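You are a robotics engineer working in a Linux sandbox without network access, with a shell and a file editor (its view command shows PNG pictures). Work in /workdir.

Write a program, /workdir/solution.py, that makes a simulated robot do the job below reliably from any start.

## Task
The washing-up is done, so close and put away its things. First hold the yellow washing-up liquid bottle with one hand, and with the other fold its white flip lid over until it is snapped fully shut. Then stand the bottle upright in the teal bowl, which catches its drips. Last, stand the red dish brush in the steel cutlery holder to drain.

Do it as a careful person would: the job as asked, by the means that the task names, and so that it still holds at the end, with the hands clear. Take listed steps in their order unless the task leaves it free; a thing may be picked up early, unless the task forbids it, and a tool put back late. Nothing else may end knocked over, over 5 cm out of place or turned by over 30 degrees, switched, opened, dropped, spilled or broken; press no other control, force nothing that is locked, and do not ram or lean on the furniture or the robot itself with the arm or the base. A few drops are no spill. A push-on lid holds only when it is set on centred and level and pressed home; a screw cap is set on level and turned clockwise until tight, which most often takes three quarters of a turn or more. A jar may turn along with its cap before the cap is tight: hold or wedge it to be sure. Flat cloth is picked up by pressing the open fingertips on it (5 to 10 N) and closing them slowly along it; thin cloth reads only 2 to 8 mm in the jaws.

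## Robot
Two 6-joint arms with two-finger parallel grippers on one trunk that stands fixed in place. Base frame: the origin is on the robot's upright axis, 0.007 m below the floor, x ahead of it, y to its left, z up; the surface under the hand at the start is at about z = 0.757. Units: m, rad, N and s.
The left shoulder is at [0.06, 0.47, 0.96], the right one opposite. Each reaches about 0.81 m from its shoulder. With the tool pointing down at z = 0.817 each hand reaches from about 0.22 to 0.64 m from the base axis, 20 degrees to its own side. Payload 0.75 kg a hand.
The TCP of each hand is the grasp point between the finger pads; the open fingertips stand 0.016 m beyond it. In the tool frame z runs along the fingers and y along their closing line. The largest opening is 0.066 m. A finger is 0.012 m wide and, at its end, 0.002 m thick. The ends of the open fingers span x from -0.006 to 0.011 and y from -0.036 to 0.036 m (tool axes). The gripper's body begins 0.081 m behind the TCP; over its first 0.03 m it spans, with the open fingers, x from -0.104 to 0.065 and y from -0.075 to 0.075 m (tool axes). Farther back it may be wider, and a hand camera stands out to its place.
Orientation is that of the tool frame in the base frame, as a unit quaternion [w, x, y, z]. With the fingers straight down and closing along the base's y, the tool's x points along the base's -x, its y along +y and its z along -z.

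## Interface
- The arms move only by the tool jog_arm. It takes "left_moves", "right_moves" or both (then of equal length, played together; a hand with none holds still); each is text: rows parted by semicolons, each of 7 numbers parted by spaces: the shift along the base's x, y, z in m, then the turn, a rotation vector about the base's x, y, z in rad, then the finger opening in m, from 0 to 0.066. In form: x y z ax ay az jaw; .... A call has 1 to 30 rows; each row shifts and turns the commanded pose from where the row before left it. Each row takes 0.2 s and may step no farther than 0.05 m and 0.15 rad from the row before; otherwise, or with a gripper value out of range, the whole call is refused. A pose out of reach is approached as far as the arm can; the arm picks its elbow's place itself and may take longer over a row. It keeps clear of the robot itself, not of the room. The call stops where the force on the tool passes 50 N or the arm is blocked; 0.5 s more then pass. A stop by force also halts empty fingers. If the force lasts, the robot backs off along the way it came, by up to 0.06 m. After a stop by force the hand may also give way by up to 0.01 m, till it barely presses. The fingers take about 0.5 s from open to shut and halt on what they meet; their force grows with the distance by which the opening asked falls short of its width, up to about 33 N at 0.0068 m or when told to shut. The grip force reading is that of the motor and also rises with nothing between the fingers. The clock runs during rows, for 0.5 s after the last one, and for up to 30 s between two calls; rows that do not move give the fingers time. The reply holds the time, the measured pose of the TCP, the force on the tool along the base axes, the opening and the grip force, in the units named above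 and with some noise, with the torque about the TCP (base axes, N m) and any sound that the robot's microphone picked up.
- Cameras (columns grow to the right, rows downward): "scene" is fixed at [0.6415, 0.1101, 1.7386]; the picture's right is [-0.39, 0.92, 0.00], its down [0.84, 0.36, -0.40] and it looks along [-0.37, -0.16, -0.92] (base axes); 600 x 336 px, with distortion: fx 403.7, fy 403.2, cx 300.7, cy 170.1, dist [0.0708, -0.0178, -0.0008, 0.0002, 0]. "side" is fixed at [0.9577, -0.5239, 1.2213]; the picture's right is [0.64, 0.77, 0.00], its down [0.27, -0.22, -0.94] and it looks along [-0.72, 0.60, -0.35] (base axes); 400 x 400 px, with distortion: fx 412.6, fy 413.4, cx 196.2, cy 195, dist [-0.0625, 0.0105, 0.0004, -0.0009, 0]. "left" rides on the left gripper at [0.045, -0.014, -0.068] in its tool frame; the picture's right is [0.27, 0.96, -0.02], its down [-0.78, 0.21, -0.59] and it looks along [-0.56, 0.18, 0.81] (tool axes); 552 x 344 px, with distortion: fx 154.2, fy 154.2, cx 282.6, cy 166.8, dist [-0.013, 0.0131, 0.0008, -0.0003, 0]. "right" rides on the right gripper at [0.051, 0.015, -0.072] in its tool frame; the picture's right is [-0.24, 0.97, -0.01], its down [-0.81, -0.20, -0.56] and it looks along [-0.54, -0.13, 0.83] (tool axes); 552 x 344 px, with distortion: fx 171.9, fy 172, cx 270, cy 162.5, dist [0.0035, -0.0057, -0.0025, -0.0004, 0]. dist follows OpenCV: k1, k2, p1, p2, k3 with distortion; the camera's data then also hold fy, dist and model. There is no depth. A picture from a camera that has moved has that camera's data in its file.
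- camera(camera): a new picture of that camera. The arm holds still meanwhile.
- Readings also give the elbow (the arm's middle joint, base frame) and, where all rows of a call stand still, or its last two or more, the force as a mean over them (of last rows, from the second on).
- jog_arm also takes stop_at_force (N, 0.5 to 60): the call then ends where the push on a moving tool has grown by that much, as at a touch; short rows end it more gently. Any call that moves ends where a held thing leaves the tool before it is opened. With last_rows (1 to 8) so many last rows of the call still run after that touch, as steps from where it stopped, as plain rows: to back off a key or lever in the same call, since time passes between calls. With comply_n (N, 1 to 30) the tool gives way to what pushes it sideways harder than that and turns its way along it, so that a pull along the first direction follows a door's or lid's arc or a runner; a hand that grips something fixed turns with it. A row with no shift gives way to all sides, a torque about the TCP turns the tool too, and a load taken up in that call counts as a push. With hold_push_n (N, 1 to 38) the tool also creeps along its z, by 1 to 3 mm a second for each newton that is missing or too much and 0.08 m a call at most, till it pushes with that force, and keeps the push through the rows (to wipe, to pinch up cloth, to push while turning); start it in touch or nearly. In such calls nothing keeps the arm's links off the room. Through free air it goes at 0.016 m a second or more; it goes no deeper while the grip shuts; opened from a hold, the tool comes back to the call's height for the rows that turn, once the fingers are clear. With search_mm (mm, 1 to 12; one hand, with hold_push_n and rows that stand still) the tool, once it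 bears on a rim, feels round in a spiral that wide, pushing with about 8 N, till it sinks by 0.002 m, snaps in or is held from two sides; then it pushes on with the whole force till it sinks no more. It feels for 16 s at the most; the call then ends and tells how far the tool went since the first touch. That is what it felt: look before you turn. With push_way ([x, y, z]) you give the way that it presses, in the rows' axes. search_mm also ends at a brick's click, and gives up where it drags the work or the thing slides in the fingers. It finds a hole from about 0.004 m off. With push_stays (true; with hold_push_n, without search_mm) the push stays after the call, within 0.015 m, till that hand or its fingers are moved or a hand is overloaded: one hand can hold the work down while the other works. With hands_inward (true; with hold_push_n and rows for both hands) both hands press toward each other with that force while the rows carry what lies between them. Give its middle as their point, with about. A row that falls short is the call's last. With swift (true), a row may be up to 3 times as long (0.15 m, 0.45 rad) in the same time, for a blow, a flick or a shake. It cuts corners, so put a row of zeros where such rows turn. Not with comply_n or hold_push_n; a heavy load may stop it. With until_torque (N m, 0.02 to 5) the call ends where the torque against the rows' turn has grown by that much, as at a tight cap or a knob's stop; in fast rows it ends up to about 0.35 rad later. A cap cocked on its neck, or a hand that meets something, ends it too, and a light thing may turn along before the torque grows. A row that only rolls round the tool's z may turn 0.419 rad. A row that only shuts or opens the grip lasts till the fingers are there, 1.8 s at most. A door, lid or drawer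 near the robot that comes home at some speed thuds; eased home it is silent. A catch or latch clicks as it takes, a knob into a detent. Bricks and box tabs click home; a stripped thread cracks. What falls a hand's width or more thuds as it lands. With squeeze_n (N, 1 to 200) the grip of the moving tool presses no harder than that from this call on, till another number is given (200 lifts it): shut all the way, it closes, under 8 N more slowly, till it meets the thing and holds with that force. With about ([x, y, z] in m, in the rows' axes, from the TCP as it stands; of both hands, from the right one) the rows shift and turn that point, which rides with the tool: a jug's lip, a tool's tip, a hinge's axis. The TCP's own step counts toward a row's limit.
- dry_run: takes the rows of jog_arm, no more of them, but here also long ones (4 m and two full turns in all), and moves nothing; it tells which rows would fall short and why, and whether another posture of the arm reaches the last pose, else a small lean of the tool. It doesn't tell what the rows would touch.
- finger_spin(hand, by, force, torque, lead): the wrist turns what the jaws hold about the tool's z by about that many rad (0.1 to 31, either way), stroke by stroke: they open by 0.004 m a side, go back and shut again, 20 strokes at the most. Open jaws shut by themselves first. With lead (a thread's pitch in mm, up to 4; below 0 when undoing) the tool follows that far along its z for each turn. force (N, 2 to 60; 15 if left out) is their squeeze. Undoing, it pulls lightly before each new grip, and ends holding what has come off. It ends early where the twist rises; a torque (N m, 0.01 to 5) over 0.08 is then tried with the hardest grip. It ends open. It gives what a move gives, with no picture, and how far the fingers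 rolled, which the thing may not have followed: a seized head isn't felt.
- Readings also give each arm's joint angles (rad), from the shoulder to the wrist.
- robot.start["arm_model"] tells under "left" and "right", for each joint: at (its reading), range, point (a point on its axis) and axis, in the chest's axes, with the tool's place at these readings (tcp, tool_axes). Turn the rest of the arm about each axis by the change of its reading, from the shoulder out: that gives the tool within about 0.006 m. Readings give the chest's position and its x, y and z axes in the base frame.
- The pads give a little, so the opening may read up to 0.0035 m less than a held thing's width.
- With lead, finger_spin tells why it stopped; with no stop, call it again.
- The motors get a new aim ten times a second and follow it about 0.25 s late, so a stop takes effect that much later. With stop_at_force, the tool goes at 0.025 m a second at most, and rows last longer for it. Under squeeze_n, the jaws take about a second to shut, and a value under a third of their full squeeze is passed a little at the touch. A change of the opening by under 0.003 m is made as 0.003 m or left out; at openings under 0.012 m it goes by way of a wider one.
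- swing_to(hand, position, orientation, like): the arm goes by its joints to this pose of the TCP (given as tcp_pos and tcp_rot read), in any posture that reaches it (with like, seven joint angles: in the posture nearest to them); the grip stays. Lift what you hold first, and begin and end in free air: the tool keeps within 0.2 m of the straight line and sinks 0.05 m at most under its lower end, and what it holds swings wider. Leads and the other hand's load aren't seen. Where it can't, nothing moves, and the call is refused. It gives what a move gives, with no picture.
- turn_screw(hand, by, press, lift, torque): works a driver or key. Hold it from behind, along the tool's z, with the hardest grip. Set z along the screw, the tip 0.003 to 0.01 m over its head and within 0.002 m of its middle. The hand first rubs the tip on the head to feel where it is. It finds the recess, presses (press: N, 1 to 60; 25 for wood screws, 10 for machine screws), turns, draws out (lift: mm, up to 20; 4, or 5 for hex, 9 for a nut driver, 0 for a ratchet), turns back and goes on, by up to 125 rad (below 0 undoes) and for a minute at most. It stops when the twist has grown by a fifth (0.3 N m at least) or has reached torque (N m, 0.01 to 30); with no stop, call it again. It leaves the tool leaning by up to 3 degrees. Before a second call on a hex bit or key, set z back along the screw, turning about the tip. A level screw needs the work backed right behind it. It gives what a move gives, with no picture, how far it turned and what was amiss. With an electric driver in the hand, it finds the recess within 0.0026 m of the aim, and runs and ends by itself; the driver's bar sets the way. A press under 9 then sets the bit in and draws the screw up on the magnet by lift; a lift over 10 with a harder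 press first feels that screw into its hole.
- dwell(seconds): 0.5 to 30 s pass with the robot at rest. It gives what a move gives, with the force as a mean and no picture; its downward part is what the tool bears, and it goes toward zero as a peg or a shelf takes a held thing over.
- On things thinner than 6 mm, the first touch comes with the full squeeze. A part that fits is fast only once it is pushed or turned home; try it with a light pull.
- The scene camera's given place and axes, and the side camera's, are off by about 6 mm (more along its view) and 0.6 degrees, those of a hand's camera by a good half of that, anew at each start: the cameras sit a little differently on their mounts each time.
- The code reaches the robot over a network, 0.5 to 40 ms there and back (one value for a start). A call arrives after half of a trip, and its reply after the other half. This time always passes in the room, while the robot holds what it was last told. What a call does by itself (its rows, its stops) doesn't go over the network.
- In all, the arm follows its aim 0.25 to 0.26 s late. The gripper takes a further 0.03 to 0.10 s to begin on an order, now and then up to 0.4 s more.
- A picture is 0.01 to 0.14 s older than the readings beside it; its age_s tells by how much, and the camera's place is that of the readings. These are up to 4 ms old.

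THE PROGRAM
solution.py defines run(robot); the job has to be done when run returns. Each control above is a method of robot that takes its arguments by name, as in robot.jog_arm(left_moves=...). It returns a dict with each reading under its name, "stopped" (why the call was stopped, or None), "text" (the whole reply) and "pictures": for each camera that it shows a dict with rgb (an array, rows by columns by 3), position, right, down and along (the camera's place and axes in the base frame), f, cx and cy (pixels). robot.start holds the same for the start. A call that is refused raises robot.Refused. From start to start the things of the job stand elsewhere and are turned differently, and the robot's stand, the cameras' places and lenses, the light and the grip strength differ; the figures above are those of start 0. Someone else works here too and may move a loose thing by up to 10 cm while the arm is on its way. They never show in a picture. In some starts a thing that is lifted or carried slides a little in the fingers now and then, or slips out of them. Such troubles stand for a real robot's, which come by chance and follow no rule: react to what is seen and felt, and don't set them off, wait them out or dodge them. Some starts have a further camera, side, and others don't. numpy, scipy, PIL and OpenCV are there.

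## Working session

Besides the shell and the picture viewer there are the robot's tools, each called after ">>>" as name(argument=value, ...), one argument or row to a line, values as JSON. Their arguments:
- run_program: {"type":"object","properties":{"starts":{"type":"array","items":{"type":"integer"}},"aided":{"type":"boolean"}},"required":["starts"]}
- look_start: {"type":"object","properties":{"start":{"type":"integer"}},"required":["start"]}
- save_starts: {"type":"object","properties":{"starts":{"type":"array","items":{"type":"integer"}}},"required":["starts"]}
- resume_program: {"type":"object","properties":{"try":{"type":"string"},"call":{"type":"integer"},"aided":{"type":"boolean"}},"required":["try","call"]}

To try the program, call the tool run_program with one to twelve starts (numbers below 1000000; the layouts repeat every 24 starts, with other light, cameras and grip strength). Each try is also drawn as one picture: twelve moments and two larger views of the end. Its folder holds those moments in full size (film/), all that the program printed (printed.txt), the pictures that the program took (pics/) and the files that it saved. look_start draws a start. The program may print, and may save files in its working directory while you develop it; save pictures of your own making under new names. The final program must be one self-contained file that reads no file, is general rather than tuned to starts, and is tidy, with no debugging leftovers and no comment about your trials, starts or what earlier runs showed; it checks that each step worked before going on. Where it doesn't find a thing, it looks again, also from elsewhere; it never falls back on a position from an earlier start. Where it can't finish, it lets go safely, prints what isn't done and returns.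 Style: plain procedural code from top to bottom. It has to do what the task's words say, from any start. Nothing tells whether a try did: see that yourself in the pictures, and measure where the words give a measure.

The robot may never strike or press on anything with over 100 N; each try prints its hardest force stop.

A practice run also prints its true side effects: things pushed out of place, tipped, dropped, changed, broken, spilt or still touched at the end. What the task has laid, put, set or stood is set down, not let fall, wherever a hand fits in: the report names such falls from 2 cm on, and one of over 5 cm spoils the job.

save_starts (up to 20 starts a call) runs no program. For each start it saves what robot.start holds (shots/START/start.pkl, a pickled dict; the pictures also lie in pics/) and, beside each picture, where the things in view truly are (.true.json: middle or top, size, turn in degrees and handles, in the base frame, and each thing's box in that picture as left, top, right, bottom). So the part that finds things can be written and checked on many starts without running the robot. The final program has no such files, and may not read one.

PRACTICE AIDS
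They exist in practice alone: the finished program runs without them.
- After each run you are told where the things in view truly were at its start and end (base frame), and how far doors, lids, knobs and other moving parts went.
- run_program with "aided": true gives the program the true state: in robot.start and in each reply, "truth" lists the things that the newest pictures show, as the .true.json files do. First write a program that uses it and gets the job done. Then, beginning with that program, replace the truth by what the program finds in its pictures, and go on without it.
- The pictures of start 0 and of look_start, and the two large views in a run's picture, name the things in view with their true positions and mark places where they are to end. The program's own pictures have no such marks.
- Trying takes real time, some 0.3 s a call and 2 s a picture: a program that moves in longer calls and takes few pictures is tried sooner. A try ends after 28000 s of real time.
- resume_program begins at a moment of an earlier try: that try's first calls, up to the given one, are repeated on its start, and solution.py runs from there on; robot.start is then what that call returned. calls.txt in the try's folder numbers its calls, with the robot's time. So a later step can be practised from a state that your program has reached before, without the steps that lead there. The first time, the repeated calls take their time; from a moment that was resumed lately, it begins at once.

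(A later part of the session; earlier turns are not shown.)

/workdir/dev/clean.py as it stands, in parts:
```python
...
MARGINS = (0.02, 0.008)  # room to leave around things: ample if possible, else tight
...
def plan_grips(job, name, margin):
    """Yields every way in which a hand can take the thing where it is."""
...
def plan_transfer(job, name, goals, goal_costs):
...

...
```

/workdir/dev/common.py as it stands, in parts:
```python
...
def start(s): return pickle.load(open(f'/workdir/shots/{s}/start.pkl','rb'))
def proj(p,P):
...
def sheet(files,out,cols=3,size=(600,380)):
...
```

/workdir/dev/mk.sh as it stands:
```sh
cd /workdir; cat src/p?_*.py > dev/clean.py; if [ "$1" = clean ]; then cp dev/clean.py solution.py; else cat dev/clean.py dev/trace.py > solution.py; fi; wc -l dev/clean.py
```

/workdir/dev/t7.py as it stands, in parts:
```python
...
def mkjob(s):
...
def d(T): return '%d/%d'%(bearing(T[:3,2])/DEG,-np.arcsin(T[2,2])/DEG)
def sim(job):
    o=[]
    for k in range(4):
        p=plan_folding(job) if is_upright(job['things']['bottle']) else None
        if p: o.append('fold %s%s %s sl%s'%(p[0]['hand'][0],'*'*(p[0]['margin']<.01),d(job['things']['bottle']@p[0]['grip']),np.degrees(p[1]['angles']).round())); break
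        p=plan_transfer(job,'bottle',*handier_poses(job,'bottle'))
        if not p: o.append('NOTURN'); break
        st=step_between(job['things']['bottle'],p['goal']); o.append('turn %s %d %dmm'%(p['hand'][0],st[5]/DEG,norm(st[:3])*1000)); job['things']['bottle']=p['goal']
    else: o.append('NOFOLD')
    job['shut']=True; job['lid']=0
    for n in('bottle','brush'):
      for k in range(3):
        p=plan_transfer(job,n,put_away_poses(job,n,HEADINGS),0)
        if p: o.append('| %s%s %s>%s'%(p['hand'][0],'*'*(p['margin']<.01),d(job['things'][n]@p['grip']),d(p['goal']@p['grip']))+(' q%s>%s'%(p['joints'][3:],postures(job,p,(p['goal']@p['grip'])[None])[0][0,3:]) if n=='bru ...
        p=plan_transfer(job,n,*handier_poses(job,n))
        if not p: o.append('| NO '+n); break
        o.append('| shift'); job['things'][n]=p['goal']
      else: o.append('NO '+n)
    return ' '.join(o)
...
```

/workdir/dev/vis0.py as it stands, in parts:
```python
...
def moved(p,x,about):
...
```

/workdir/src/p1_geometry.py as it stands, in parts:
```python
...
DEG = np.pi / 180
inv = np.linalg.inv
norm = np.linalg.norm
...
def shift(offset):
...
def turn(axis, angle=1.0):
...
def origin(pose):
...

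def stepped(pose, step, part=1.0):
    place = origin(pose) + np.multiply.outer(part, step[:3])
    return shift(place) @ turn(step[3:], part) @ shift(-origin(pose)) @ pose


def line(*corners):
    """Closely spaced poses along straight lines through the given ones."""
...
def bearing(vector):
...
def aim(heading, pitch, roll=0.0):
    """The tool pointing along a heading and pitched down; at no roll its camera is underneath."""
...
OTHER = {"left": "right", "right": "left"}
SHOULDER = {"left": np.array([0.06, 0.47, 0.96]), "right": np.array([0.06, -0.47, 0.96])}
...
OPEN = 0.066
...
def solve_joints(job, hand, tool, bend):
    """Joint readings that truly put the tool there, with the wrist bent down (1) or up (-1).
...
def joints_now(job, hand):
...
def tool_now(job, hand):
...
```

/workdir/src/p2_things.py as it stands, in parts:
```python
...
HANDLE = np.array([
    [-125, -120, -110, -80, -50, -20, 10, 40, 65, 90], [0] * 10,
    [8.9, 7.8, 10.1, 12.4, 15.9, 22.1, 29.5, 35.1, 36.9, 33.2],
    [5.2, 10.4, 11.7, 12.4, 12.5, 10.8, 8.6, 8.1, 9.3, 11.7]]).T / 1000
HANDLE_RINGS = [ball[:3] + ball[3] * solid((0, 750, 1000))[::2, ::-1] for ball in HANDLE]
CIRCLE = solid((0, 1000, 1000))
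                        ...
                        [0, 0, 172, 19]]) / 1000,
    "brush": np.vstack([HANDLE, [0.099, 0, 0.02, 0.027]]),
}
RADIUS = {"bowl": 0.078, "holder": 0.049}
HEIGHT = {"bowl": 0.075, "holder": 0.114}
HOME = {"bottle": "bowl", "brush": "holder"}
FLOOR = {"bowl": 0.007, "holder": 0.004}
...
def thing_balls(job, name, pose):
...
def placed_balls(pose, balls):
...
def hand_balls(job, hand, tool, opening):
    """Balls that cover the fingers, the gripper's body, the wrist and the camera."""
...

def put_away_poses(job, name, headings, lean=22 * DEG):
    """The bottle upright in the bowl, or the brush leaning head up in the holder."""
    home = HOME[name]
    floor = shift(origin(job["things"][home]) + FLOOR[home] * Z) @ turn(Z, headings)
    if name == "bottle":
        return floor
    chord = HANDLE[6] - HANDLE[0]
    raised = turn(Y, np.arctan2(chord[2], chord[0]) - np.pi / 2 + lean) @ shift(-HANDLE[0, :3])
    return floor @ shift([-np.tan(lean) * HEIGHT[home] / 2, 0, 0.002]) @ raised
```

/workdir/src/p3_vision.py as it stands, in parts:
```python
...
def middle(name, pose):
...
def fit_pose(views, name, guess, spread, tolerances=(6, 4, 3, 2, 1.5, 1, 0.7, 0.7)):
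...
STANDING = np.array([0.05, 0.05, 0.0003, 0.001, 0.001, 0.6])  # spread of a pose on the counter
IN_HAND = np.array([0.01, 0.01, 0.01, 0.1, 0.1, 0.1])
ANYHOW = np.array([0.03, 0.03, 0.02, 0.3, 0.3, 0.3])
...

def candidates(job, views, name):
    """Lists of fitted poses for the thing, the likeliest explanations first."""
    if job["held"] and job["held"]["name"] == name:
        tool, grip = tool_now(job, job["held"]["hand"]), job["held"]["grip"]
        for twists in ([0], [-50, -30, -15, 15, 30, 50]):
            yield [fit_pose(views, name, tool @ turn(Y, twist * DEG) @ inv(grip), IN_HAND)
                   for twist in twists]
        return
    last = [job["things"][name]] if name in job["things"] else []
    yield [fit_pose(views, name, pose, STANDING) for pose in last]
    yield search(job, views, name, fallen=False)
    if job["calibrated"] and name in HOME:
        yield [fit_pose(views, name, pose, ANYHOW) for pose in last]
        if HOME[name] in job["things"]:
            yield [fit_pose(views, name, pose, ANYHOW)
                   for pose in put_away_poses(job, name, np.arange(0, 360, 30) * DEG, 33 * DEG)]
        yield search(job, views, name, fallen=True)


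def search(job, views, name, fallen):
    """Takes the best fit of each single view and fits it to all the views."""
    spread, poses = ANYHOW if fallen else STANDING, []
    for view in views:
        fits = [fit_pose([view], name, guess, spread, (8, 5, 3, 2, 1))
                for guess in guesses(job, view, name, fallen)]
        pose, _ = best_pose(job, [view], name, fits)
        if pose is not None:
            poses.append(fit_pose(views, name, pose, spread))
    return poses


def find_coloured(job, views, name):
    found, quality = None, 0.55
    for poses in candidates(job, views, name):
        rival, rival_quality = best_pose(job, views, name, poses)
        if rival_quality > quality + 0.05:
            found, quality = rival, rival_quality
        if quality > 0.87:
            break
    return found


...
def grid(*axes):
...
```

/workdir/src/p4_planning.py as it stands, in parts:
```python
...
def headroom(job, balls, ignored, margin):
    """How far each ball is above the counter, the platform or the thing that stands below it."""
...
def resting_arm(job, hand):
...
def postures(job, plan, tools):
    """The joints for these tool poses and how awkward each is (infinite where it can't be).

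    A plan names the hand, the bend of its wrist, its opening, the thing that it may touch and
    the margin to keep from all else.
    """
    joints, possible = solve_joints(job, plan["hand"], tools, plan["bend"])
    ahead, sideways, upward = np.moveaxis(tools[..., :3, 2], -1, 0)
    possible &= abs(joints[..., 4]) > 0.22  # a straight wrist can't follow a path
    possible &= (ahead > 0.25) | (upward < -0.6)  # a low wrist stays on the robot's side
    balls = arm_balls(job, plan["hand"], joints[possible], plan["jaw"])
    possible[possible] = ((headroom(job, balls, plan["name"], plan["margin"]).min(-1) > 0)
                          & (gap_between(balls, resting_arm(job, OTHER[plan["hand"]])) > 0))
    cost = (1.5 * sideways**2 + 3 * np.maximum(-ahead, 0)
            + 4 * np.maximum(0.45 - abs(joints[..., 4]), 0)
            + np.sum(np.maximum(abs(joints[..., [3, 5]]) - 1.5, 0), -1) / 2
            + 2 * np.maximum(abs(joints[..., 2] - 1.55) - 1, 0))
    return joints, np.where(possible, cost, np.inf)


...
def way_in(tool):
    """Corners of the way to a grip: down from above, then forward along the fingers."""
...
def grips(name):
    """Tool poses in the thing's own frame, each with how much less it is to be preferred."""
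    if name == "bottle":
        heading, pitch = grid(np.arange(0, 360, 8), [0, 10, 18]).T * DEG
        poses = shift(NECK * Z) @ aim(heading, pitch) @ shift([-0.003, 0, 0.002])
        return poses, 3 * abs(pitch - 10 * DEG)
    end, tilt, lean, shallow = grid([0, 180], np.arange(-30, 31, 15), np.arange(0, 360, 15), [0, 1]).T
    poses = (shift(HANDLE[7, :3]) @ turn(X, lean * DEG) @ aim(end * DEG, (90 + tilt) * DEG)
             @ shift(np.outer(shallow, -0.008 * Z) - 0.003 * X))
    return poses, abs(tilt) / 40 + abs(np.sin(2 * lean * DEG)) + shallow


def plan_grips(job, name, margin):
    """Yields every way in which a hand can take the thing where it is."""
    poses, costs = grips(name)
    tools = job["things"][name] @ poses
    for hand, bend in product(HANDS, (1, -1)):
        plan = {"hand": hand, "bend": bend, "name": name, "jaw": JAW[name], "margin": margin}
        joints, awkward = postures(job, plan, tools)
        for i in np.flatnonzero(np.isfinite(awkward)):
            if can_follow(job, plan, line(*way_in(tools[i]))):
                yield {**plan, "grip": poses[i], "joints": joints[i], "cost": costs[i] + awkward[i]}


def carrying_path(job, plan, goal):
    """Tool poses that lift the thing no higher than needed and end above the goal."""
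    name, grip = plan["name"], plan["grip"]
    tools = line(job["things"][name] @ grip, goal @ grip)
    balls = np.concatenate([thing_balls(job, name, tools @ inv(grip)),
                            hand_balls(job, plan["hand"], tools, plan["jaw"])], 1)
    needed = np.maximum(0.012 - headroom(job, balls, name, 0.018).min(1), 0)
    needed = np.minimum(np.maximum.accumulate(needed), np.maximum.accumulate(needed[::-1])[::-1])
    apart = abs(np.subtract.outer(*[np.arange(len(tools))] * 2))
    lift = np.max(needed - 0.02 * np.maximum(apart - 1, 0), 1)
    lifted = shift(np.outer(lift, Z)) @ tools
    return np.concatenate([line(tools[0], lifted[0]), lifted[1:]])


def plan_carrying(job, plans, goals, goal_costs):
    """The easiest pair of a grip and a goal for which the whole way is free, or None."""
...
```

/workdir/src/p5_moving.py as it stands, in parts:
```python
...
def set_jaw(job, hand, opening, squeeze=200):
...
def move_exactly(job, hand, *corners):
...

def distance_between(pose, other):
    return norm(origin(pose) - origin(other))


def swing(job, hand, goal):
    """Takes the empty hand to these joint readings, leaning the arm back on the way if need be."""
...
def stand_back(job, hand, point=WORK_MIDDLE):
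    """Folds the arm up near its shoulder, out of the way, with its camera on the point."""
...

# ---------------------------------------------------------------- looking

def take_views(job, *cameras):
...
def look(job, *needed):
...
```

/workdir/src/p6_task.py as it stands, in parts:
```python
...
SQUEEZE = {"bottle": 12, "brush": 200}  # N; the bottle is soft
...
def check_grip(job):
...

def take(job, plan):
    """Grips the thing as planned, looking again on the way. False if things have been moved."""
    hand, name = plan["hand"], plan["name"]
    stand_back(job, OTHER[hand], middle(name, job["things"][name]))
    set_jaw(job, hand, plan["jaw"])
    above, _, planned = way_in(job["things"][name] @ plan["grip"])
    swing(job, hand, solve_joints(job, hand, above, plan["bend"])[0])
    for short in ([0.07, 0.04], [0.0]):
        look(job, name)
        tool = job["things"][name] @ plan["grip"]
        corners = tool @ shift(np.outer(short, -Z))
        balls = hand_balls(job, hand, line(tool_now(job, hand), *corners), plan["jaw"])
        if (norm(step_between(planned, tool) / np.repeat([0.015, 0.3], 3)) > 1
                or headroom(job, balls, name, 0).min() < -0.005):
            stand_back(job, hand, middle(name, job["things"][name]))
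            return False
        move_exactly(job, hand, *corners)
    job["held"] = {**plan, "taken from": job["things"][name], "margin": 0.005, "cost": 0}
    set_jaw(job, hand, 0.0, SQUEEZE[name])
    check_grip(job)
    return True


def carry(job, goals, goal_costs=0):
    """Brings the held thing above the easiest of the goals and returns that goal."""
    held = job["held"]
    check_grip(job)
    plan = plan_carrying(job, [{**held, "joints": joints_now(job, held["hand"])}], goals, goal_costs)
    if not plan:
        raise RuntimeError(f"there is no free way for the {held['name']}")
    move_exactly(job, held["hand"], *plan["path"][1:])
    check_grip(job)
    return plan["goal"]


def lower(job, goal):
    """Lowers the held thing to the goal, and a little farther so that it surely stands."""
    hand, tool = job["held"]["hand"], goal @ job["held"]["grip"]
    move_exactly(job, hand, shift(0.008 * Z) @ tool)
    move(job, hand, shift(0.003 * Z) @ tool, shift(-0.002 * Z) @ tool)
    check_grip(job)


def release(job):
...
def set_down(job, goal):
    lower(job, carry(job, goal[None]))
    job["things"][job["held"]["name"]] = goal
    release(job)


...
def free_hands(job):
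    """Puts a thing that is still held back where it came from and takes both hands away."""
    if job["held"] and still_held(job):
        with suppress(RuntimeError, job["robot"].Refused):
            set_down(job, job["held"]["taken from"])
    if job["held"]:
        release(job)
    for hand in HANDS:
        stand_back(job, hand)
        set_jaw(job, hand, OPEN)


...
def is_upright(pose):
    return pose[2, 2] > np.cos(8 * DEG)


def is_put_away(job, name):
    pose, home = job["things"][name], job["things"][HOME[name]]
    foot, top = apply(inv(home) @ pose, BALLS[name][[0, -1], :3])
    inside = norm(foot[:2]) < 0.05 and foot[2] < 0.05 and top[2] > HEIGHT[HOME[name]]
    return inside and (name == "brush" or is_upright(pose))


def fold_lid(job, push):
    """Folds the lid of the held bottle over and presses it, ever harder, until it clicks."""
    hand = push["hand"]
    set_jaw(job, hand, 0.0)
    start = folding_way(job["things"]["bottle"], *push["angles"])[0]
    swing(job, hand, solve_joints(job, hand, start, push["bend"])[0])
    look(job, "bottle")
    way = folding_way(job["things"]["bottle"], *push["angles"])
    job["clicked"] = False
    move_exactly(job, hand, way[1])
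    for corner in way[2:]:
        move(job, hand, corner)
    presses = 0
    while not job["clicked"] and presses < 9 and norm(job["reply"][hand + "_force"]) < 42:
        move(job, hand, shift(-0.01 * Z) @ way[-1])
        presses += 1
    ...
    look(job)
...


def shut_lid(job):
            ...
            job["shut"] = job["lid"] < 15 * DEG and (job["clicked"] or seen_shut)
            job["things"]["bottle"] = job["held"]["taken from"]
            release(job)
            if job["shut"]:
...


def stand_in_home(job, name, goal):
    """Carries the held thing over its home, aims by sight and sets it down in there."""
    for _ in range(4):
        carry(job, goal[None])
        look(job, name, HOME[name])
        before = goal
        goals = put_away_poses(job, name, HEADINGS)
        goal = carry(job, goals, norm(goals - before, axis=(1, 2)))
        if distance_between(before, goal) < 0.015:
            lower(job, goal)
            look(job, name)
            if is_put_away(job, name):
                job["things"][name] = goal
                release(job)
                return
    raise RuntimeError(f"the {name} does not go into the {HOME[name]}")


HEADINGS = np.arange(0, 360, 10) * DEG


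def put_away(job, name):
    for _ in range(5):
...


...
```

```bash
cd /workdir && python - <<'EOF'
def edit(p,*pairs):
    s=open(p).read()
    for a,b in pairs:
        if isinstance(a,tuple):
            i=s.index(a[0]); j=s.index(a[1],i) if a[1] else len(s); s=s[:i]+b+s[j:]
        else:
            assert s.count(a)==1,(p,a,s.count(a)); s=s.replace(a,b)
    open(p,'w').write(s)
import inspect
open('dev/ed.py','w').write('''def edit(p,*pairs):
    import glob; p=glob.glob('/workdir/src/p%s_*.py'%p)[0]
    s=open(p).read()
    for a,b in pairs:
        if isinstance(a,tuple):
            i=s.index(a[0]); j=s.index(a[1],i) if a[1] else len(s); s=s[:i]+b+s[j:]
        else:
            assert s.count(a)==1,(p,a,s.count(a)); s=s.replace(a,b)
    open(p,'w').write(s)
''')
edit('src/p2_things.py',
(('def put_away_poses',None),'''def put_away_poses(job, name):
    """The bottle upright in the bowl, or the brush leaning in the holder, turned every way.

    The brush stands head down, for with its head up it can tip the light holder over.
    """
    home, headings = HOME[name], np.arange(0, 360, 12) * DEG
    centred = shift(origin(job["things"][home])) @ turn(Z, headings)
    if name == "bottle":
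        return centred @ shift(FLOOR[home] * Z)
    chord = HEAD - HANDLE[6]
    head_down = turn(Y, np.arctan2(chord[2], chord[0]) + np.pi / 2) @ shift(-HANDLE[6, :3])
    on_rim = centred @ shift([RADIUS[home] - 0.016, 0, HEIGHT[home]]) @ turn(Y, 22 * DEG)
    return np.vstack([on_rim @ turn(Z, roll * DEG) @ head_down for roll in ROLLS])


ROLLS = (0, 90, 180, 270)


'''),
('''    "brush": np.vstack([HANDLE, [0.099, 0, 0.02, 0.027]]),''','''    "brush": np.vstack([HEAD, HANDLE[::-1]]),'''),
('''HANDLE_RINGS =''','''HEAD = np.array([99, 0, 20, 27]) / 1000
HANDLE_RINGS ='''))
edit('src/p3_vision.py',
(('def candidates','def search'),'''def settled(job, pose):
    """The pose set straight on the counter, or on the bowl's floor if it is over that."""
    in_bowl = "bowl" in job["things"] and distance_between(pose, job["things"]["bowl"]) < 0.05
    height = job["counter"] + in_bowl * FLOOR["bowl"]
    return shift([*origin(pose)[:2], height]) @ turn(Z, bearing(pose[:3, 0]))


def candidates(job, views, name):
    """Lists of fitted poses for the thing, the likeliest explanations first."""
    if job["held"] and job["held"]["name"] == name:
        tool, grip = tool_now(job, job["held"]["hand"]), job["held"]["grip"]
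        for twists in ([0], [-70, -50, -30, -15, 15, 30, 50, 70]):
            yield [fit_pose(views, name, tool @ turn(Y, twist * DEG) @ inv(grip), IN_HAND)
                   for twist in twists]
        return
    last = [job["things"][name]] if name in job["things"] else []
    yield [fit_pose(views, name, settled(job, pose) if name == "bottle" else pose, STANDING)
           for pose in last]
    yield search(job, views, name, fallen=False)
    if job["calibrated"] and name in HOME:
        yield [fit_pose(views, name, pose, ANYHOW) for pose in last]
        if HOME[name] in job["things"]:
            yield [fit_pose(views, name, pose, ANYHOW) for pose in put_away_poses(job, name)[::5]]
        yield search(job, views, name, fallen=True)


'''),
('''    found, quality = None, 0.55''','''    found, quality = None, 0.5'''),
('''quality + 0.05''','''quality + 0.1'''))
edit('src/p1_geometry.py',('''def stepped(''','''def distance_between(pose, other):
    return norm(origin(pose) - origin(other))


def stepped('''))
edit('src/p4_planning.py',
('''resting_arm(job, OTHER[plan["hand"]])) > 0))''','''resting_arm(job, OTHER[plan["hand"]])) > plan["margin"]))'''),
(('    end, tilt, lean, shallow','def plan_grips'),'''    end, tilt, lean, depth = grid([0, 180], range(-45, 46, 15), range(0, 360, 15), [6, 9]).T
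    poses = (shift(HANDLE[4, :3]) @ turn(X, lean * DEG) @ aim(end * DEG, (90 + tilt) * DEG)
             @ shift(np.outer(depth, -0.001 * Z) - 0.003 * X))
    return poses, abs(tilt) / 60 + abs(np.sin(2 * lean * DEG)) + depth / 3


'''),
('''    needed = np.maximum(0.012''','''    if name == "brush":  # it may swing head down in the fingers
        hanging = placed_balls(shift(origin(tools)), np.array([[0, 0, -0.14, HEAD[3]]]))
        balls = np.hstack([balls, hanging])
    needed = np.maximum(0.012'''))
edit('src/p5_moving.py',
('''def distance_between(pose, other):
    return norm(origin(pose) - origin(other))


''',''),
('''# ---------------------------------------------------------------- looking
''','''def watch(job, hand, point):
    """Brings the free hand's camera close to the point, if there is room for that."""
    swerve, slope, distance = grid(range(-45, 46, 15), [30, 40, 50], [0.26, 0.3, 0.35, 0.4]).T
    headings = bearing(point - SHOULDER[hand]) + swerve * DEG
    tools = (shift(point) @ aim(headings, slope * DEG) @ shift(np.outer(distance, -Z))
             @ turn(Y, 10 * DEG))
    plan = {"hand": hand, "bend": 1, "name": None, "jaw": OPEN, "margin": 0.05}
    joints, awkward = postures(job, plan, tools)
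    costs = awkward / 2 + 15 * distance - slope / 20 + abs(swerve) / 60
    if np.isfinite(costs.min()):
        swing(job, hand, joints[costs.argmin()])


# ---------------------------------------------------------------- looking
'''))
edit('src/p6_task.py',
(('def take(','def lower('),'''def take(job, plan):
    """Grips the thing as planned, looking again on the way. False if things have been moved."""
    hand, name = plan["hand"], plan["name"]
    stand_back(job, OTHER[hand], middle(name, job["things"][name]))
    set_jaw(job, hand, plan["jaw"])
    above, _, planned = way_in(job["things"][name] @ plan["grip"])
    swing(job, hand, solve_joints(job, hand, above, plan["bend"])[0])
    for short in ([0.07, 0.04], [0.0]):
        look(job, name)
        tool = job["things"][name] @ plan["grip"]
        if name == "bottle":  # its neck is round, so its turn doesn't matter
            tool[:3, :3] = planned[:3, :3]
        corners = tool @ shift(np.outer(short, -Z))
        balls = hand_balls(job, hand, line(tool_now(job, hand), *corners), plan["jaw"])
        if distance_between(planned, tool) > 0.015 or headroom(job, balls, name, 0).min() < -0.005:
            stand_back(job, hand, middle(name, job["things"][name]))
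            return False
        move_exactly(job, hand, *corners)
    pose = job["things"][name]
    job["held"] = {**plan, "grip": inv(pose) @ tool, "taken from": pose, "margin": 0.005, "cost": 0}
    set_jaw(job, hand, 0.0, SQUEEZE[name])
    check_grip(job)
    return True


def carry(job, goals, preferred):
    """Brings the held thing above one of the goals, near the preferred pose, and returns it."""
    check_grip(job)
    held = {**job["held"], "joints": joints_now(job, job["held"]["hand"])}
    plan = plan_carrying(job, [held], goals, 2 * norm(goals - preferred, axis=(1, 2)))
    if not plan:
        raise RuntimeError(f"there is no free way for the {held['name']}")
    move_exactly(job, held["hand"], *plan["path"][1:])
    check_grip(job)
    return plan["goal"]


'''),
('''    lower(job, carry(job, goal[None]))
    job["things"][job["held"]["name"]] = goal
''','''    lower(job, carry(job, goal[None], goal))
'''),
('''        with suppress(RuntimeError, job["robot"].Refused):
            set_down''','''        with suppress(RuntimeError, job["robot"].Refused):
            stand_back(job, OTHER[job["held"]["hand"]])
            set_down'''),
('np.cos(8 * DEG)','np.cos(10 * DEG)'),
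('foot[2] < 0.05','foot[2] < 0.055'),
('''            job["things"]["bottle"] = job["held"]["taken from"]
''',''),
('''    job["clicked"] = False
''','''    if distance_between(way[0], start) > 0.04:
        raise RuntimeError("the lid is not where it was")
    job["clicked"] = False
'''),
(('def stand_in_home','def put_away('),'''def stand_in_home(job, name, goal):
    """Carries the held thing over its home, aims by sight and sets it down in there."""
    home, free_hand = HOME[name], OTHER[job["held"]["hand"]]
    for _ in range(4):
        aimed_at = job["things"][home]
        goal = carry(job, put_away_poses(job, name), goal)
        watch(job, free_hand, origin(aimed_at) + HEIGHT[home] * Z)
        look(job, name, home)
        if distance_between(aimed_at, job["things"][home]) < 0.02:
            lower(job, carry(job, put_away_poses(job, name), goal))
            look(job, name, home)
            if is_put_away(job, name):
                release(job)
        stand_back(job, free_hand)
        if not job["held"]:
            return
    raise RuntimeError(f"the {name} does not go into the {home}")


'''),
('put_away_poses(job, name, HEADINGS)','put_away_poses(job, name)'))
EOF
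sh dev/mk.sh; cd dev; sed -i 's/put_away_poses(job,n,HEADINGS)/put_away_poses(job,n)/; s/+(. q%s>%s.%(p\[.joints.\]\[3:\]/+(" up%.1f q%s>%s"%(p["goal"][2,2],p["joints"][3:]/' t7.py;  (python t7.py 0 > /tmp/a &  python t7.py 1 > /tmp/b; wait); cat /tmp/a /tmp/b | sort -n
```

```text
1186 dev/clean.py
0 turn r -80 0mm fold l -10/9 sl[ 0. 48.] | l -18/9>12/9 | r 98/43>-22/70 up0.5 q[1.6 0.8 0.7]>[-0.3  1.1  0.7] 1s
1 fold r 27/9 sl[-12.  48.] | l -4/9>7/10 | r* 176/74>-17/11 up0.1 q[ 0.3  1.1 -0.6]>[-1.5  1.4 -0.4] 0s
2 fold l -39/0 sl[12. 48.] | r -6/10>20/10 | r* 180/74>-18/11 up0.1 q[ 0.2  1.3 -0.5]>[-1.5  1.3  1.9] 1s
3 fold l -19/9 sl[12. 48.] | l -11/9>16/9 | r 102/90>-8/5 up0.1 q[-0.   1.  -0.8]>[-1.8  1.2 -1.1] 1s
4 fold l -4/9 sl[-12.  48.] | l -12/18>7/18 | r -127/68>-11/25 up0.1 q[ 0.1  1.5 -0.7]>[-1.4  1.1  1.8] 0s
5 fold r 56/9 sl[ 0. 48.] | r -7/10>19/10 | r 80/89>-15/5 up0.1 q[-0.   0.7 -0.6]>[-1.9  1.2 -0.3] 1s
6 turn r -15 80mm fold r 30/9 sl[-12.  48.] | r -1/9>7/10 | r 85/89>-20/5 up0.1 q[-0.   0.7 -0.5]>[-1.8  1.3 -0.8] 1s
7 fold l -28/9 sl[12. 48.] | l -13/18>11/18 | r 96/90>-24/28 up0.5 q[-0.   1.1 -0.6]>[-1.4  1.   2.1] 1s
8 fold l 2/9 sl[-24.  48.] | l 2/9>15/9 | l 176/74>5/11 up0.1 q[-0.2  1.   0.8]>[1.6 1.2 0.6] 0s
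9 fold l -2/9 sl[-12.  38.] | l -9/9>12/9 | r 38/90>-15/5 up0.1 q[0.  0.8 0.4]>[-1.8  1.2 -0.3] 1s
10 fold r 2/9 sl[12. 38.] | l -12/9>8/9 | NO brush 0s
11 fold r 1/9 sl[24. 48.] | l -6/18>0/18 | shift | r -165/90>-20/5 up0.1 q[-0.   1.1 -2.5]>[-1.6  1.4 -1.1] 1s
12 fold l -59/10 sl[ 0. 48.] | l 4/9>3/9 | r -93/74>11/43 up0.5 q[-0.1  1.4 -0.5]>[-0.6  0.5  0.9] 1s
13 fold r 64/10 sl[-12.  48.] | l 7/10>19/10 | r 99/45>17/46 up0.1 q[1.7 0.7 0.5]>[-0.9  0.7  0.8] 1s
14 fold l -10/9 sl[-35.  48.] | l -10/9>7/10 | r 93/90>-8/5 up0.1 q[-0.   0.6 -0.9]>[-2.1  1.1 -0.9] 1s
15 fold r 28/9 sl[-12.  48.] | l -3/9>-4/9 | r 51/90>-32/5 up0.1 q[0.  0.9 0.2]>[-1.4  1.6 -1.1] 0s
16 fold l -24/9 sl[12. 48.] | l -8/9>11/9 | r 89/75>0/43 up0.5 q[ 0.5  0.5 -1.4]>[-1.1  0.6 -1.6] 1s
17 fold r 35/9 sl[ 0. 48.] | l -19/18>4/17 | shift | r 105/90>-32/5 up0.1 q[-0.   0.7 -0.9]>[-1.5  1.5 -1. ] 1s
18 fold l -27/9 sl[12. 48.] | r -4/9>7/9 | r 85/74>-24/43 up0.5 q[0.6 0.5 1.2]>[-1.1  0.5  1.6] 1s
19 turn l 99 39mm fold r 9/9 sl[ 0. 48.] | l 0/9>3/9 | r 101/90>-8/5 up0.1 q[-0.   0.6 -1. ]>[-1.8  1.2 -1.1] 1s
20 fold r -1/9 sl[12. 48.] | l -8/9>8/9 | r -95/74>0/43 up0.5 q[-0.1  1.4 -0.3]>[-0.9  0.6  1.3] 1s
21 turn r -94 0mm fold l -9/9 sl[ 0. 48.] | l -8/18>-12/18 | r -120/68>-23/25 up0.1 q[ 0.   1.3 -0.8]>[-1.4  1.1  1.8] 1s
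22 fold r 20/9 sl[ 0. 48.] | l -19/9>7/10 | r 95/45>12/73 up0.5 q[1.5 0.8 0.3]>[-0.1  0.9  0.3] 1s
23 turn r 68 80mm fold r 24/9 sl[ 0. 48.] | l -22/9>4/9 | r 174/74>-10/0 up0.1 q[ 0.3  0.9 -0.9]>[-2.   1.3 -1. ] 1s
```

```bash
cd /workdir/dev; cat > t9.py <<'EOF'
import clean
from t7 import *
for s in range(int(sys.argv[1]),24,2):
    job=mkjob(s); job['shut']=True; job['lid']=0; job['things']['bottle']=put_away_poses(job,'bottle')[0]; n='brush'; P=job['things'][n]
    o=[str(s),str((origin(P)[:2]*1000).round()),'y%d'%(bearing(P[:3,0])/DEG),'h'+str((origin(job['things']['holder'])[:2]*1000).round()),'g%d/%d'%tuple(len(list(plan_grips(job,n,m))) for m in MARGINS)]
    for R in ((0,),(180,),(90,270)):
        clean.ROLLS=R; p=plan_transfer(job,n,put_away_poses(job,n),0)
        o.append('| %s%s %s>%s'%(p['hand'][0],'*'*(p['margin']<.01),d(P@p['grip']),d(p['goal']@p['grip'])) if p else '| --')
    print(*o)
EOF
(python t9.py 0 > /tmp/a &  python t9.py 1 > /tmp/b; wait); cat /tmp/a /tmp/b | sort -n
```

```text
0 [ 284. -151.] y84 h[ 433. -244.] g29/58 | r 98/43>-12/29 | r 98/43>-22/70 | r 98/43>41/51
1 [250.  18.] y87 h[ 396. -110.] g0/22 | -- | r* 177/74>7/27 | r* 176/74>-17/11
2 [245. -19.] y-89 h[ 418. -176.] g0/22 | l* -134/68>-33/0 | r* 180/74>-19/27 | r* 180/74>-18/11
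3 [327.  -3.] y102 h[ 457. -167.] g67/73 | r 102/75>-11/0 | r 102/75>-12/43 | r 102/90>-8/5
4 [ 275. -101.] y-83 h[ 405. -181.] g18/40 | r -127/68>-21/0 | r -173/74>-19/27 | r -127/68>-11/25
5 [ 317. -169.] y80 h[ 551. -167.] g71/73 | r 80/89>-11/-15 | r -100/89>0/28 | r 80/89>-15/5
6 [290. -92.] y85 h[ 416. -333.] g18/60 | r 129/68>-38/0 | r -95/89>-24/28 | r 85/89>-20/5
7 [305. -40.] y-84 h[ 462. -223.] g65/90 | r 96/90>-48/-15 | r 96/90>-24/28 | r 96/90>-20/5
8 [247.  44.] y-94 h[464.   3.] g6/22 | l -138/68>2/0 | l -138/68>-88/41 | l 176/74>5/11
9 [319. -76.] y38 h[ 508. -150.] g33/40 | r 82/68>-2/0 | r 82/68>-7/41 | r 38/90>-15/5
10 [ 231. -103.] y-83 h[ 429. -212.] g0/0 | -- | -- | --
11 [ 383. -105.] y-178 h[ 418. -207.] g0/6 | -- | -- | --
12 [ 370. -120.] y-92 h[ 548. -178.] g96/100 | r 87/90>-24/-15 | r -93/74>11/43 | r -93/74>-26/19
13 [266. -73.] y99 h[431. -94.] g24/54 | r 99/45>0/29 | r 123/56>11/56 | r 99/45>17/46
14 [ 314. -196.] y92 h[ 516. -298.] g75/80 | r 93/90>-36/-15 | r 92/74>-12/43 | r 93/90>-8/5
15 [306. -40.] y51 h[ 380. -238.] g22/30 | r* 51/75>-48/0 | r* 51/75>0/43 | r 51/90>-32/5
16 [ 334. -199.] y89 h[ 441. -191.] g37/47 | r 89/75>-24/0 | r 89/75>0/43 | r 89/75>-2/19
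17 [ 285. -159.] y94 h[ 381. -269.] g9/29 | -- | -- | --
18 [ 315. -334.] y85 h[ 475. -405.] g74/84 | r 85/89>-48/-15 | r 85/74>-24/43 | r 85/89>-20/5
19 [ 314. -181.] y101 h[ 462. -178.] g66/86 | r 101/75>-11/0 | r 101/74>0/43 | r 101/90>-8/5
20 [290. -73.] y-95 h[ 496. -169.] g80/86 | l -95/75>-36/0 | r -95/74>0/43 | r -95/74>-26/19
21 [ 276. -165.] y-76 h[ 442. -256.] g18/42 | r -120/68>-21/0 | r -120/68>55/41 | r -120/68>-23/25
22 [ 294. -204.] y95 h[ 436. -266.] g33/59 | r 95/45>-11/29 | r 95/45>12/73 | r 95/45>-6/46
23 [ 272. -176.] y84 h[ 518. -241.] g18/52 | r 174/74>-27/-15 | r 128/68>-7/41 | r 174/74>-10/0
```

```bash
cd /workdir/dev; ls ../shots/10/pics ../shots/2/pics ../shots/1/pics | tr '\n' ' '; cat > t10.py <<'EOF'
from common import *
ims=[]
for s,c in ((10,'scene'),(0,'side'),(11,'scene'),(17,'scene')):
    p=start(s)['pictures'][c]; im=cv2.resize(p['rgb'][:,:,::-1],None,fx=2,fy=2,interpolation=cv2.INTER_CUBIC)
    for x,z,col in ((.185,.835,(0,255,0)),(.185,.75,(255,0,0))):
        for u in proj(p,[(x,y,z) for y in np.arange(-.4,.41,.05)]): cv2.circle(im,tuple((u*2).astype(int).tolist()),2,col,-1)
    ims.append(im)
sheet(ims,'/workdir/pics/a.png',2,(800,520))
EOF
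python t10.py
```

```text
../shots/1/pics: 000_left.json 000_left.png 000_left.true.json 000_right.json 000_right.png 000_right.true.json 000_scene.json 000_scene.png 000_scene.true.json 000_side.json 000_side.png 000_side.true.json  ../shots/10/pics: 000_left.json 000_left.png 000_left.true.json 000_right.json 000_right.png 000_right.true.json 000_scene.json 000_scene.png 000_scene.true.json 000_side.json 000_side.png 000_side.true.json  ../shots/2/pics: 000_left.json 000_left.png 000_left.true.json 000_right.json 000_right.png 000_right.true.json 000_scene.json 000_scene.png 000_scene.true.json 000_side.json 000_side.png 000_side.true.json 
```

View /workdir/pics/a.png

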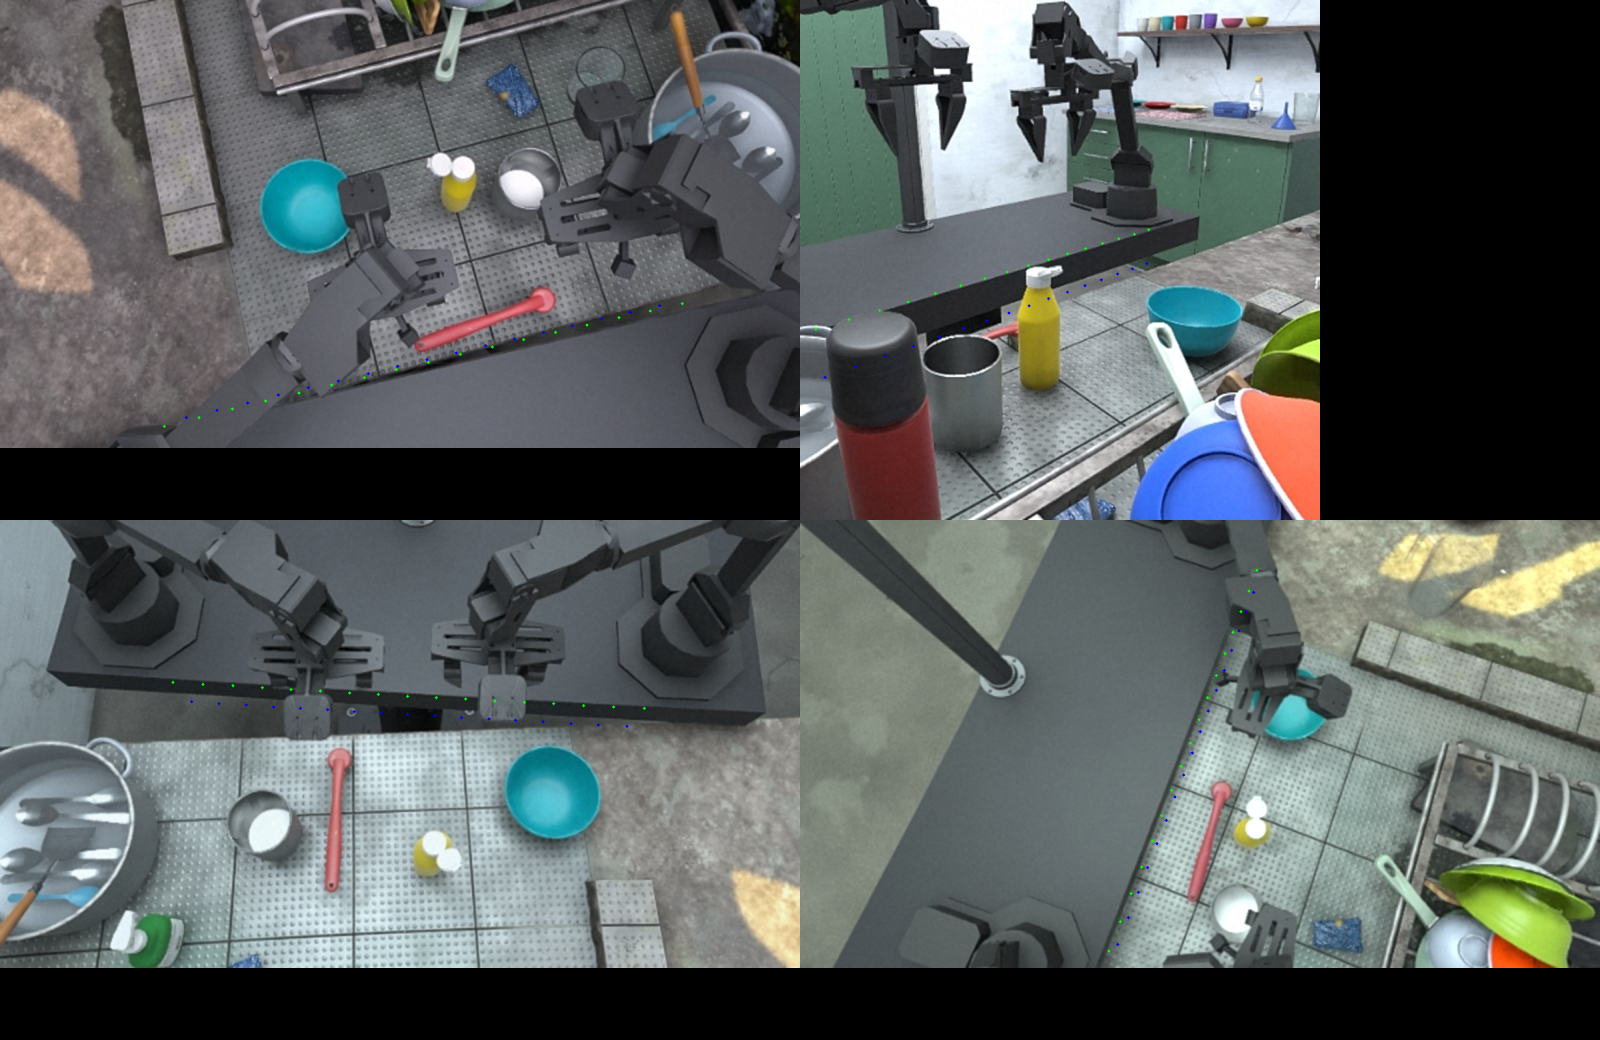

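```bash
cd /workdir/dev; python - <<'EOF'
from ed import edit
edit(4,(('    end, tilt, lean, depth','def plan_grips'),'''    place, end, tilt, lean, depth = grid([3, 4, 5, 7], [0, 180], range(-45, 46, 15),
                                         range(0, 360, 15), [4, 9]).T
    poses = (shift(HANDLE[place, :3]) @ turn(X, lean * DEG) @ aim(end * DEG, (90 + tilt) * DEG)
             @ shift(np.outer(depth, -0.001 * Z) - 0.003 * X))
    return poses, abs(place - 4.5) + abs(tilt) / 60 + abs(np.sin(2 * lean * DEG)) + depth / 5


'''))
EOF
sh mk.sh; (python t9.py 0 > /tmp/a &  python t9.py 1 > /tmp/b; wait); cat /tmp/a /tmp/b | sort -n | grep -E '\-\-|\*'; (python t7.py 0 > /tmp/a &  python t7.py 1 > /tmp/b; wait); cat /tmp/a /tmp/b | sort -n | grep -E 'NO|shift'
```

```text
1187 dev/clean.py
1 [250.  18.] y87 h[ 396. -110.] g86/179 | r* 131/68>-14/0 | r* 131/68>-7/41 | r* 176/74>-17/11
2 [245. -19.] y-89 h[ 418. -176.] g43/197 | l* -134/68>-33/0 | r* 180/74>-19/27 | r* 180/74>-18/11
10 [ 231. -103.] y-83 h[ 429. -212.] g16/79 | r* -144/56>-19/1 | r* -144/56>62/38 | r* -144/56>-20/30
11 [ 383. -105.] y-178 h[ 418. -207.] g90/172 | -- | -- | --
15 [306. -40.] y51 h[ 380. -238.] g152/238 | r* 51/75>-48/0 | r* 51/75>0/43 | r 51/90>-32/5
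17 [ 285. -159.] y94 h[ 381. -269.] g78/203 | -- | -- | r* 94/89>-32/5
11 fold r 1/9 sl[24. 48.] | l -6/18>0/18 | shift | shift | shift NO brush 4sgrep: warning: stray \ before -
```

```bash
cd /workdir/dev; python - <<'EOF'
from ed import edit
edit(4,('''    free = headroom(job, thing_balls(job, name, poses), name, 0.012).min(1) > -0.01
    free &= (length > 0) | (swerve == 0)
    return poses[free], costs[free]
''','''    balls = thing_balls(job, name, poses)
    cramped = [headroom(job, balls, name, room).min(1) < -0.01 for room in (0.012, 0.04, 0.07)]
    free = ~cramped[0] & ((length > 0) | (swerve == 0))
    return poses[free], (costs + 2 * sum(cramped))[free]
'''),('rated by reach and by where an open lid points','rated by reach, room and where an open lid points'))
EOF
sh mk.sh; (python t7.py 0 > /tmp/a &  python t7.py 1 > /tmp/b; wait); cat /tmp/a /tmp/b | sort -n | grep -E 'NO|shift|turn'; sed -i 's/^ROLLS = .*/ROLLS = (180,)/' ../src/p2_things.py; sh mk.sh
```

```text
1188 dev/clean.py
0 turn r 84 40mm fold r 2/9 sl[12. 48.] | l -12/9>8/9 | r 98/43>-22/70 up0.5 q[1.6 0.8 0.7]>[-0.3  1.1  0.7] 2s
6 turn r -15 40mm fold r 30/9 sl[ 0. 38.] | r -1/9>7/10 | r 85/89>-20/5 up0.1 q[-0.   0.7 -0.5]>[-1.8  1.3 -0.8] 1s
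11 fold r 1/9 sl[24. 48.] | l -6/18>0/18 | shift | r* 0/90>-20/5 up0.1 q[0.  1.2 0.8]>[-1.6  1.4  2. ] 3s
19 turn l 99 39mm fold r 9/9 sl[ 0. 48.] | l 0/9>3/9 | r 101/90>-8/5 up0.1 q[-0.   0.6 -1. ]>[-1.8  1.2 -1.1] 2s
21 turn r -94 0mm fold l -9/9 sl[ 0. 48.] | l -8/18>-12/18 | r -120/68>-23/25 up0.1 q[ 0.   1.3 -0.8]>[-1.4  1.1  1.8] 2s
23 turn r 68 80mm fold r 9/9 sl[ 0. 48.] | l -15/9>11/9 | r 174/74>-10/0 up0.1 q[ 0.3  0.9 -0.9]>[-2.   1.3 -1. ] 2s
1188 dev/clean.py
```

>>> run_program(
  starts=[0,7,10,16],
  aided=true,
)

```text
start 0: the program ran to its end; ended at 357 s after 303 calls; force stops 2, the hardest at 83 N; side effects: none; picture: runs/010_start0/film.png
truly, at the start (base frame, m): washing-up liquid bottle middle [0.406, -0.101, 0.847], turned -9.0 degrees; flip lid middle [0.439, -0.106, 0.947], turned to 144.8 degrees (shut 0.0, open 150.0); bowl top [0.485, 0.163, 0.764], turned 56.0 degrees; dish brush middle [0.284, -0.151, 0.777], turned 84.0 degrees; spoon holder top [0.433, -0.244, 0.761], turned 35.0 degrees; steel spoon holder middle [0.433, -0.244, 0.815], turned 35.0 degrees; flask cup middle [0.578, -0.399, 0.989], turned -92.0 degrees; teal bowl middle [0.485, 0.163, 0.795], turned 56.0 degrees; vacuum flask middle [0.578, -0.399, 0.884], turned -92.0 degrees; big wash pot middle [0.383, -0.488, 0.82], turned -135.0 degrees; steel wok turner middle [0.479, -0.503, 0.858], turned 170.0 degrees
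truly, at the end (base frame, m): washing-up liquid bottle middle [0.488, 0.163, 0.854]; flip lid middle [0.488, 0.163, 0.95], turned to 0.0 degrees (shut 0.0, open 150.0); dish brush middle [0.466, -0.254, 0.869], turned 166.0 degrees; spoon holder top [0.428, -0.244, 0.761], turned 36.0 degrees; flask cup middle [0.578, -0.399, 0.989], turned -92.0 degrees; big wash pot middle [0.383, -0.488, 0.82], turned -135.0 degrees; steel wok turner middle [0.479, -0.503, 0.858], turned 170.0 degrees; steel spoon holder middle [0.428, -0.244, 0.815], turned 36.0 degrees; vacuum flask middle [0.578, -0.399, 0.884], turned -92.0 degrees; teal bowl middle [0.485, 0.163, 0.795], turned 56.0 degrees
truly, parts that move: flip lid turns from 0 (shut) to 150 (open) degrees: 144.8 at the start, 0 to 144.8 on the way, 0 at the end; soap dispenser pump slides from 0 (shut) to 13 (open) mm: -0 at the start, -0 to -0 on the way, -0 at the end; blue tap lever turns from 0 (shut) to 90 (open) degrees: 0 at the start, 0 to 0 on the way, 0 at the end
Trouble: the arm stopped: stopped in row 3 (right hand): the force on the tool passed its limit at 60 N (the readings are from after the stop); the commanded pose is now the measured one
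Trouble: the arm stopped: stopped in row 3 (right hand): the force on the tool passed its limit at 83 N (the readings are from after the stop); the commanded pose is now the measured one
Done: the lid is shut, the bottle is in the bowl, the brush is in the holder.

start 7: the program ran to its end; ended at 213 s after 182 calls; force stops 0; side effects: none; picture: runs/010_start7/film.png
truly, at the start (base frame, m): washing-up liquid bottle middle [0.442, -0.026, 0.843], turned -133.0 degrees; flip lid middle [0.419, -0.051, 0.942], turned to 150.0 degrees (shut 0.0, open 150.0); bowl top [0.406, 0.213, 0.76], turned 72.0 degrees; dish brush middle [0.305, -0.04, 0.773], turned -84.0 degrees; spoon holder top [0.462, -0.223, 0.757], turned -4.0 degrees; steel spoon holder middle [0.462, -0.223, 0.811], turned -4.0 degrees; teal bowl middle [0.406, 0.213, 0.79], turned 72.0 degrees; flask cup middle [0.614, -0.306, 0.985], turned 19.0 degrees; vacuum flask middle [0.614, -0.306, 0.88], turned 19.0 degrees; big wash pot middle [0.474, -0.462, 0.816], turned -121.0 degrees; steel wok turner middle [0.571, -0.454, 0.854], turned -176.0 degrees
truly, at the end (base frame, m): washing-up liquid bottle middle [0.406, 0.208, 0.85]; flip lid middle [0.406, 0.209, 0.945], turned to 0.0 degrees (shut 0.0, open 150.0); bowl top [0.406, 0.213, 0.76], turned 72.0 degrees; dish brush middle [0.509, -0.223, 0.872], turned 178.0 degrees; blue tap lever middle [0.394, -0.605, 1.205], turned to 0.0 degrees (shut 0.0, open 90.0); teal bowl middle [0.406, 0.213, 0.79], turned 72.0 degrees; flask cup middle [0.614, -0.306, 0.985], turned 19.0 degrees; steel spoon holder middle [0.462, -0.223, 0.811], turned -4.0 degrees; big wash pot middle [0.474, -0.462, 0.816], turned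 -121.0 degrees; steel wok turner middle [0.571, -0.454, 0.854], turned -176.0 degrees; vacuum flask middle [0.614, -0.306, 0.88], turned 19.0 degrees
truly, parts that move: flip lid turns from 0 (shut) to 150 (open) degrees: 150 at the start, -0 to 150 on the way, 0 at the end; blue tap lever turns from 0 (shut) to 90 (open) degrees: 0 at the start, 0 to 0 on the way, 0 at the end
Done: the lid is shut, the bottle is in the bowl, the brush is in the holder.

start 10: the program ran to its end; ended at 200 s after 167 calls; force stops 0; side effects: none; picture: runs/010_start10/film.png
truly, at the start (base frame, m): washing-up liquid bottle middle [0.453, -0.105, 0.842], turned 75.0 degrees; flip lid middle [0.461, -0.072, 0.941], turned to 150.0 degrees (shut 0.0, open 150.0); bowl top [0.474, 0.14, 0.759], turned -86.0 degrees; dish brush middle [0.231, -0.103, 0.772], turned -83.0 degrees; spoon holder top [0.429, -0.212, 0.756], turned 22.0 degrees; teal bowl middle [0.474, 0.14, 0.79], turned -86.0 degrees; steel spoon holder middle [0.429, -0.212, 0.81], turned 22.0 degrees
truly, at the end (base frame, m): washing-up liquid bottle middle [0.474, 0.142, 0.85]; flip lid middle [0.474, 0.141, 0.945], turned to 0.0 degrees (shut 0.0, open 150.0); dish brush middle [0.464, -0.198, 0.864], turned -157.0 degrees; spoon holder top [0.428, -0.213, 0.756], turned 23.0 degrees; steel spoon holder middle [0.428, -0.213, 0.81], turned 23.0 degrees; steel wok turner middle [0.506, -0.508, 0.853], turned -158.0 degrees; big wash pot middle [0.417, -0.545, 0.816], turned -104.0 degrees; blue tap lever middle [0.336, -0.688, 1.205], turned to 0.0 degrees (shut 0.0, open 90.0); teal bowl middle [0.474, 0.14, 0.79], turned -86.0 degrees; tumbler middle [0.588, -0.378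, 0.798], turned 136.0 degrees
truly, parts that move: flip lid turns from 0 (shut) to 150 (open) degrees: 150 at the start, 0 to 150 on the way, 0 at the end; blue tap lever turns from 0 (shut) to 90 (open) degrees: 0 at the start, 0 to 0 on the way, 0 at the end
Done: the lid is shut, the bottle is in the bowl, the brush is in the holder.

start 16: the program ran to its end; ended at 248 s after 204 calls; force stops 0; side effects: none; picture: runs/010_start16/film.png
truly, at the start (base frame, m): washing-up liquid bottle middle [0.429, -0.046, 0.848], turned -129.0 degrees; flip lid middle [0.408, -0.072, 0.948], turned to 147.0 degrees (shut 0.0, open 150.0); bowl top [0.441, 0.29, 0.765], turned 12.0 degrees; dish brush middle [0.334, -0.199, 0.778], turned 89.0 degrees; spoon holder top [0.441, -0.191, 0.762], turned 131.0 degrees; steel spoon holder middle [0.441, -0.191, 0.816], turned 131.0 degrees; teal bowl middle [0.441, 0.29, 0.796], turned 12.0 degrees
truly, at the end (base frame, m): washing-up liquid bottle middle [0.44, 0.28, 0.856]; flip lid middle [0.44, 0.281, 0.951], turned to 0.0 degrees (shut 0.0, open 150.0); bowl top [0.441, 0.29, 0.765], turned 12.0 degrees; dish brush middle [0.489, -0.191, 0.878], turned -179.0 degrees; spoon holder top [0.441, -0.191, 0.762], turned 131.0 degrees; steel spoon holder middle [0.441, -0.191, 0.816], turned 131.0 degrees; teal bowl middle [0.441, 0.29, 0.796], turned 12.0 degrees; big wash pot middle [0.434, -0.602, 0.822], turned -124.0 degrees; steel wok turner middle [0.531, -0.599, 0.859], turned -179.0 degrees
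truly, parts that move: flip lid turns from 0 (shut) to 150 (open) degrees: 147 at the start, 0 to 147 on the way, 0 at the end
Trouble: the bottle is not to be seen
Done: the lid is shut, the bottle is in the bowl, the brush is in the holder.
```

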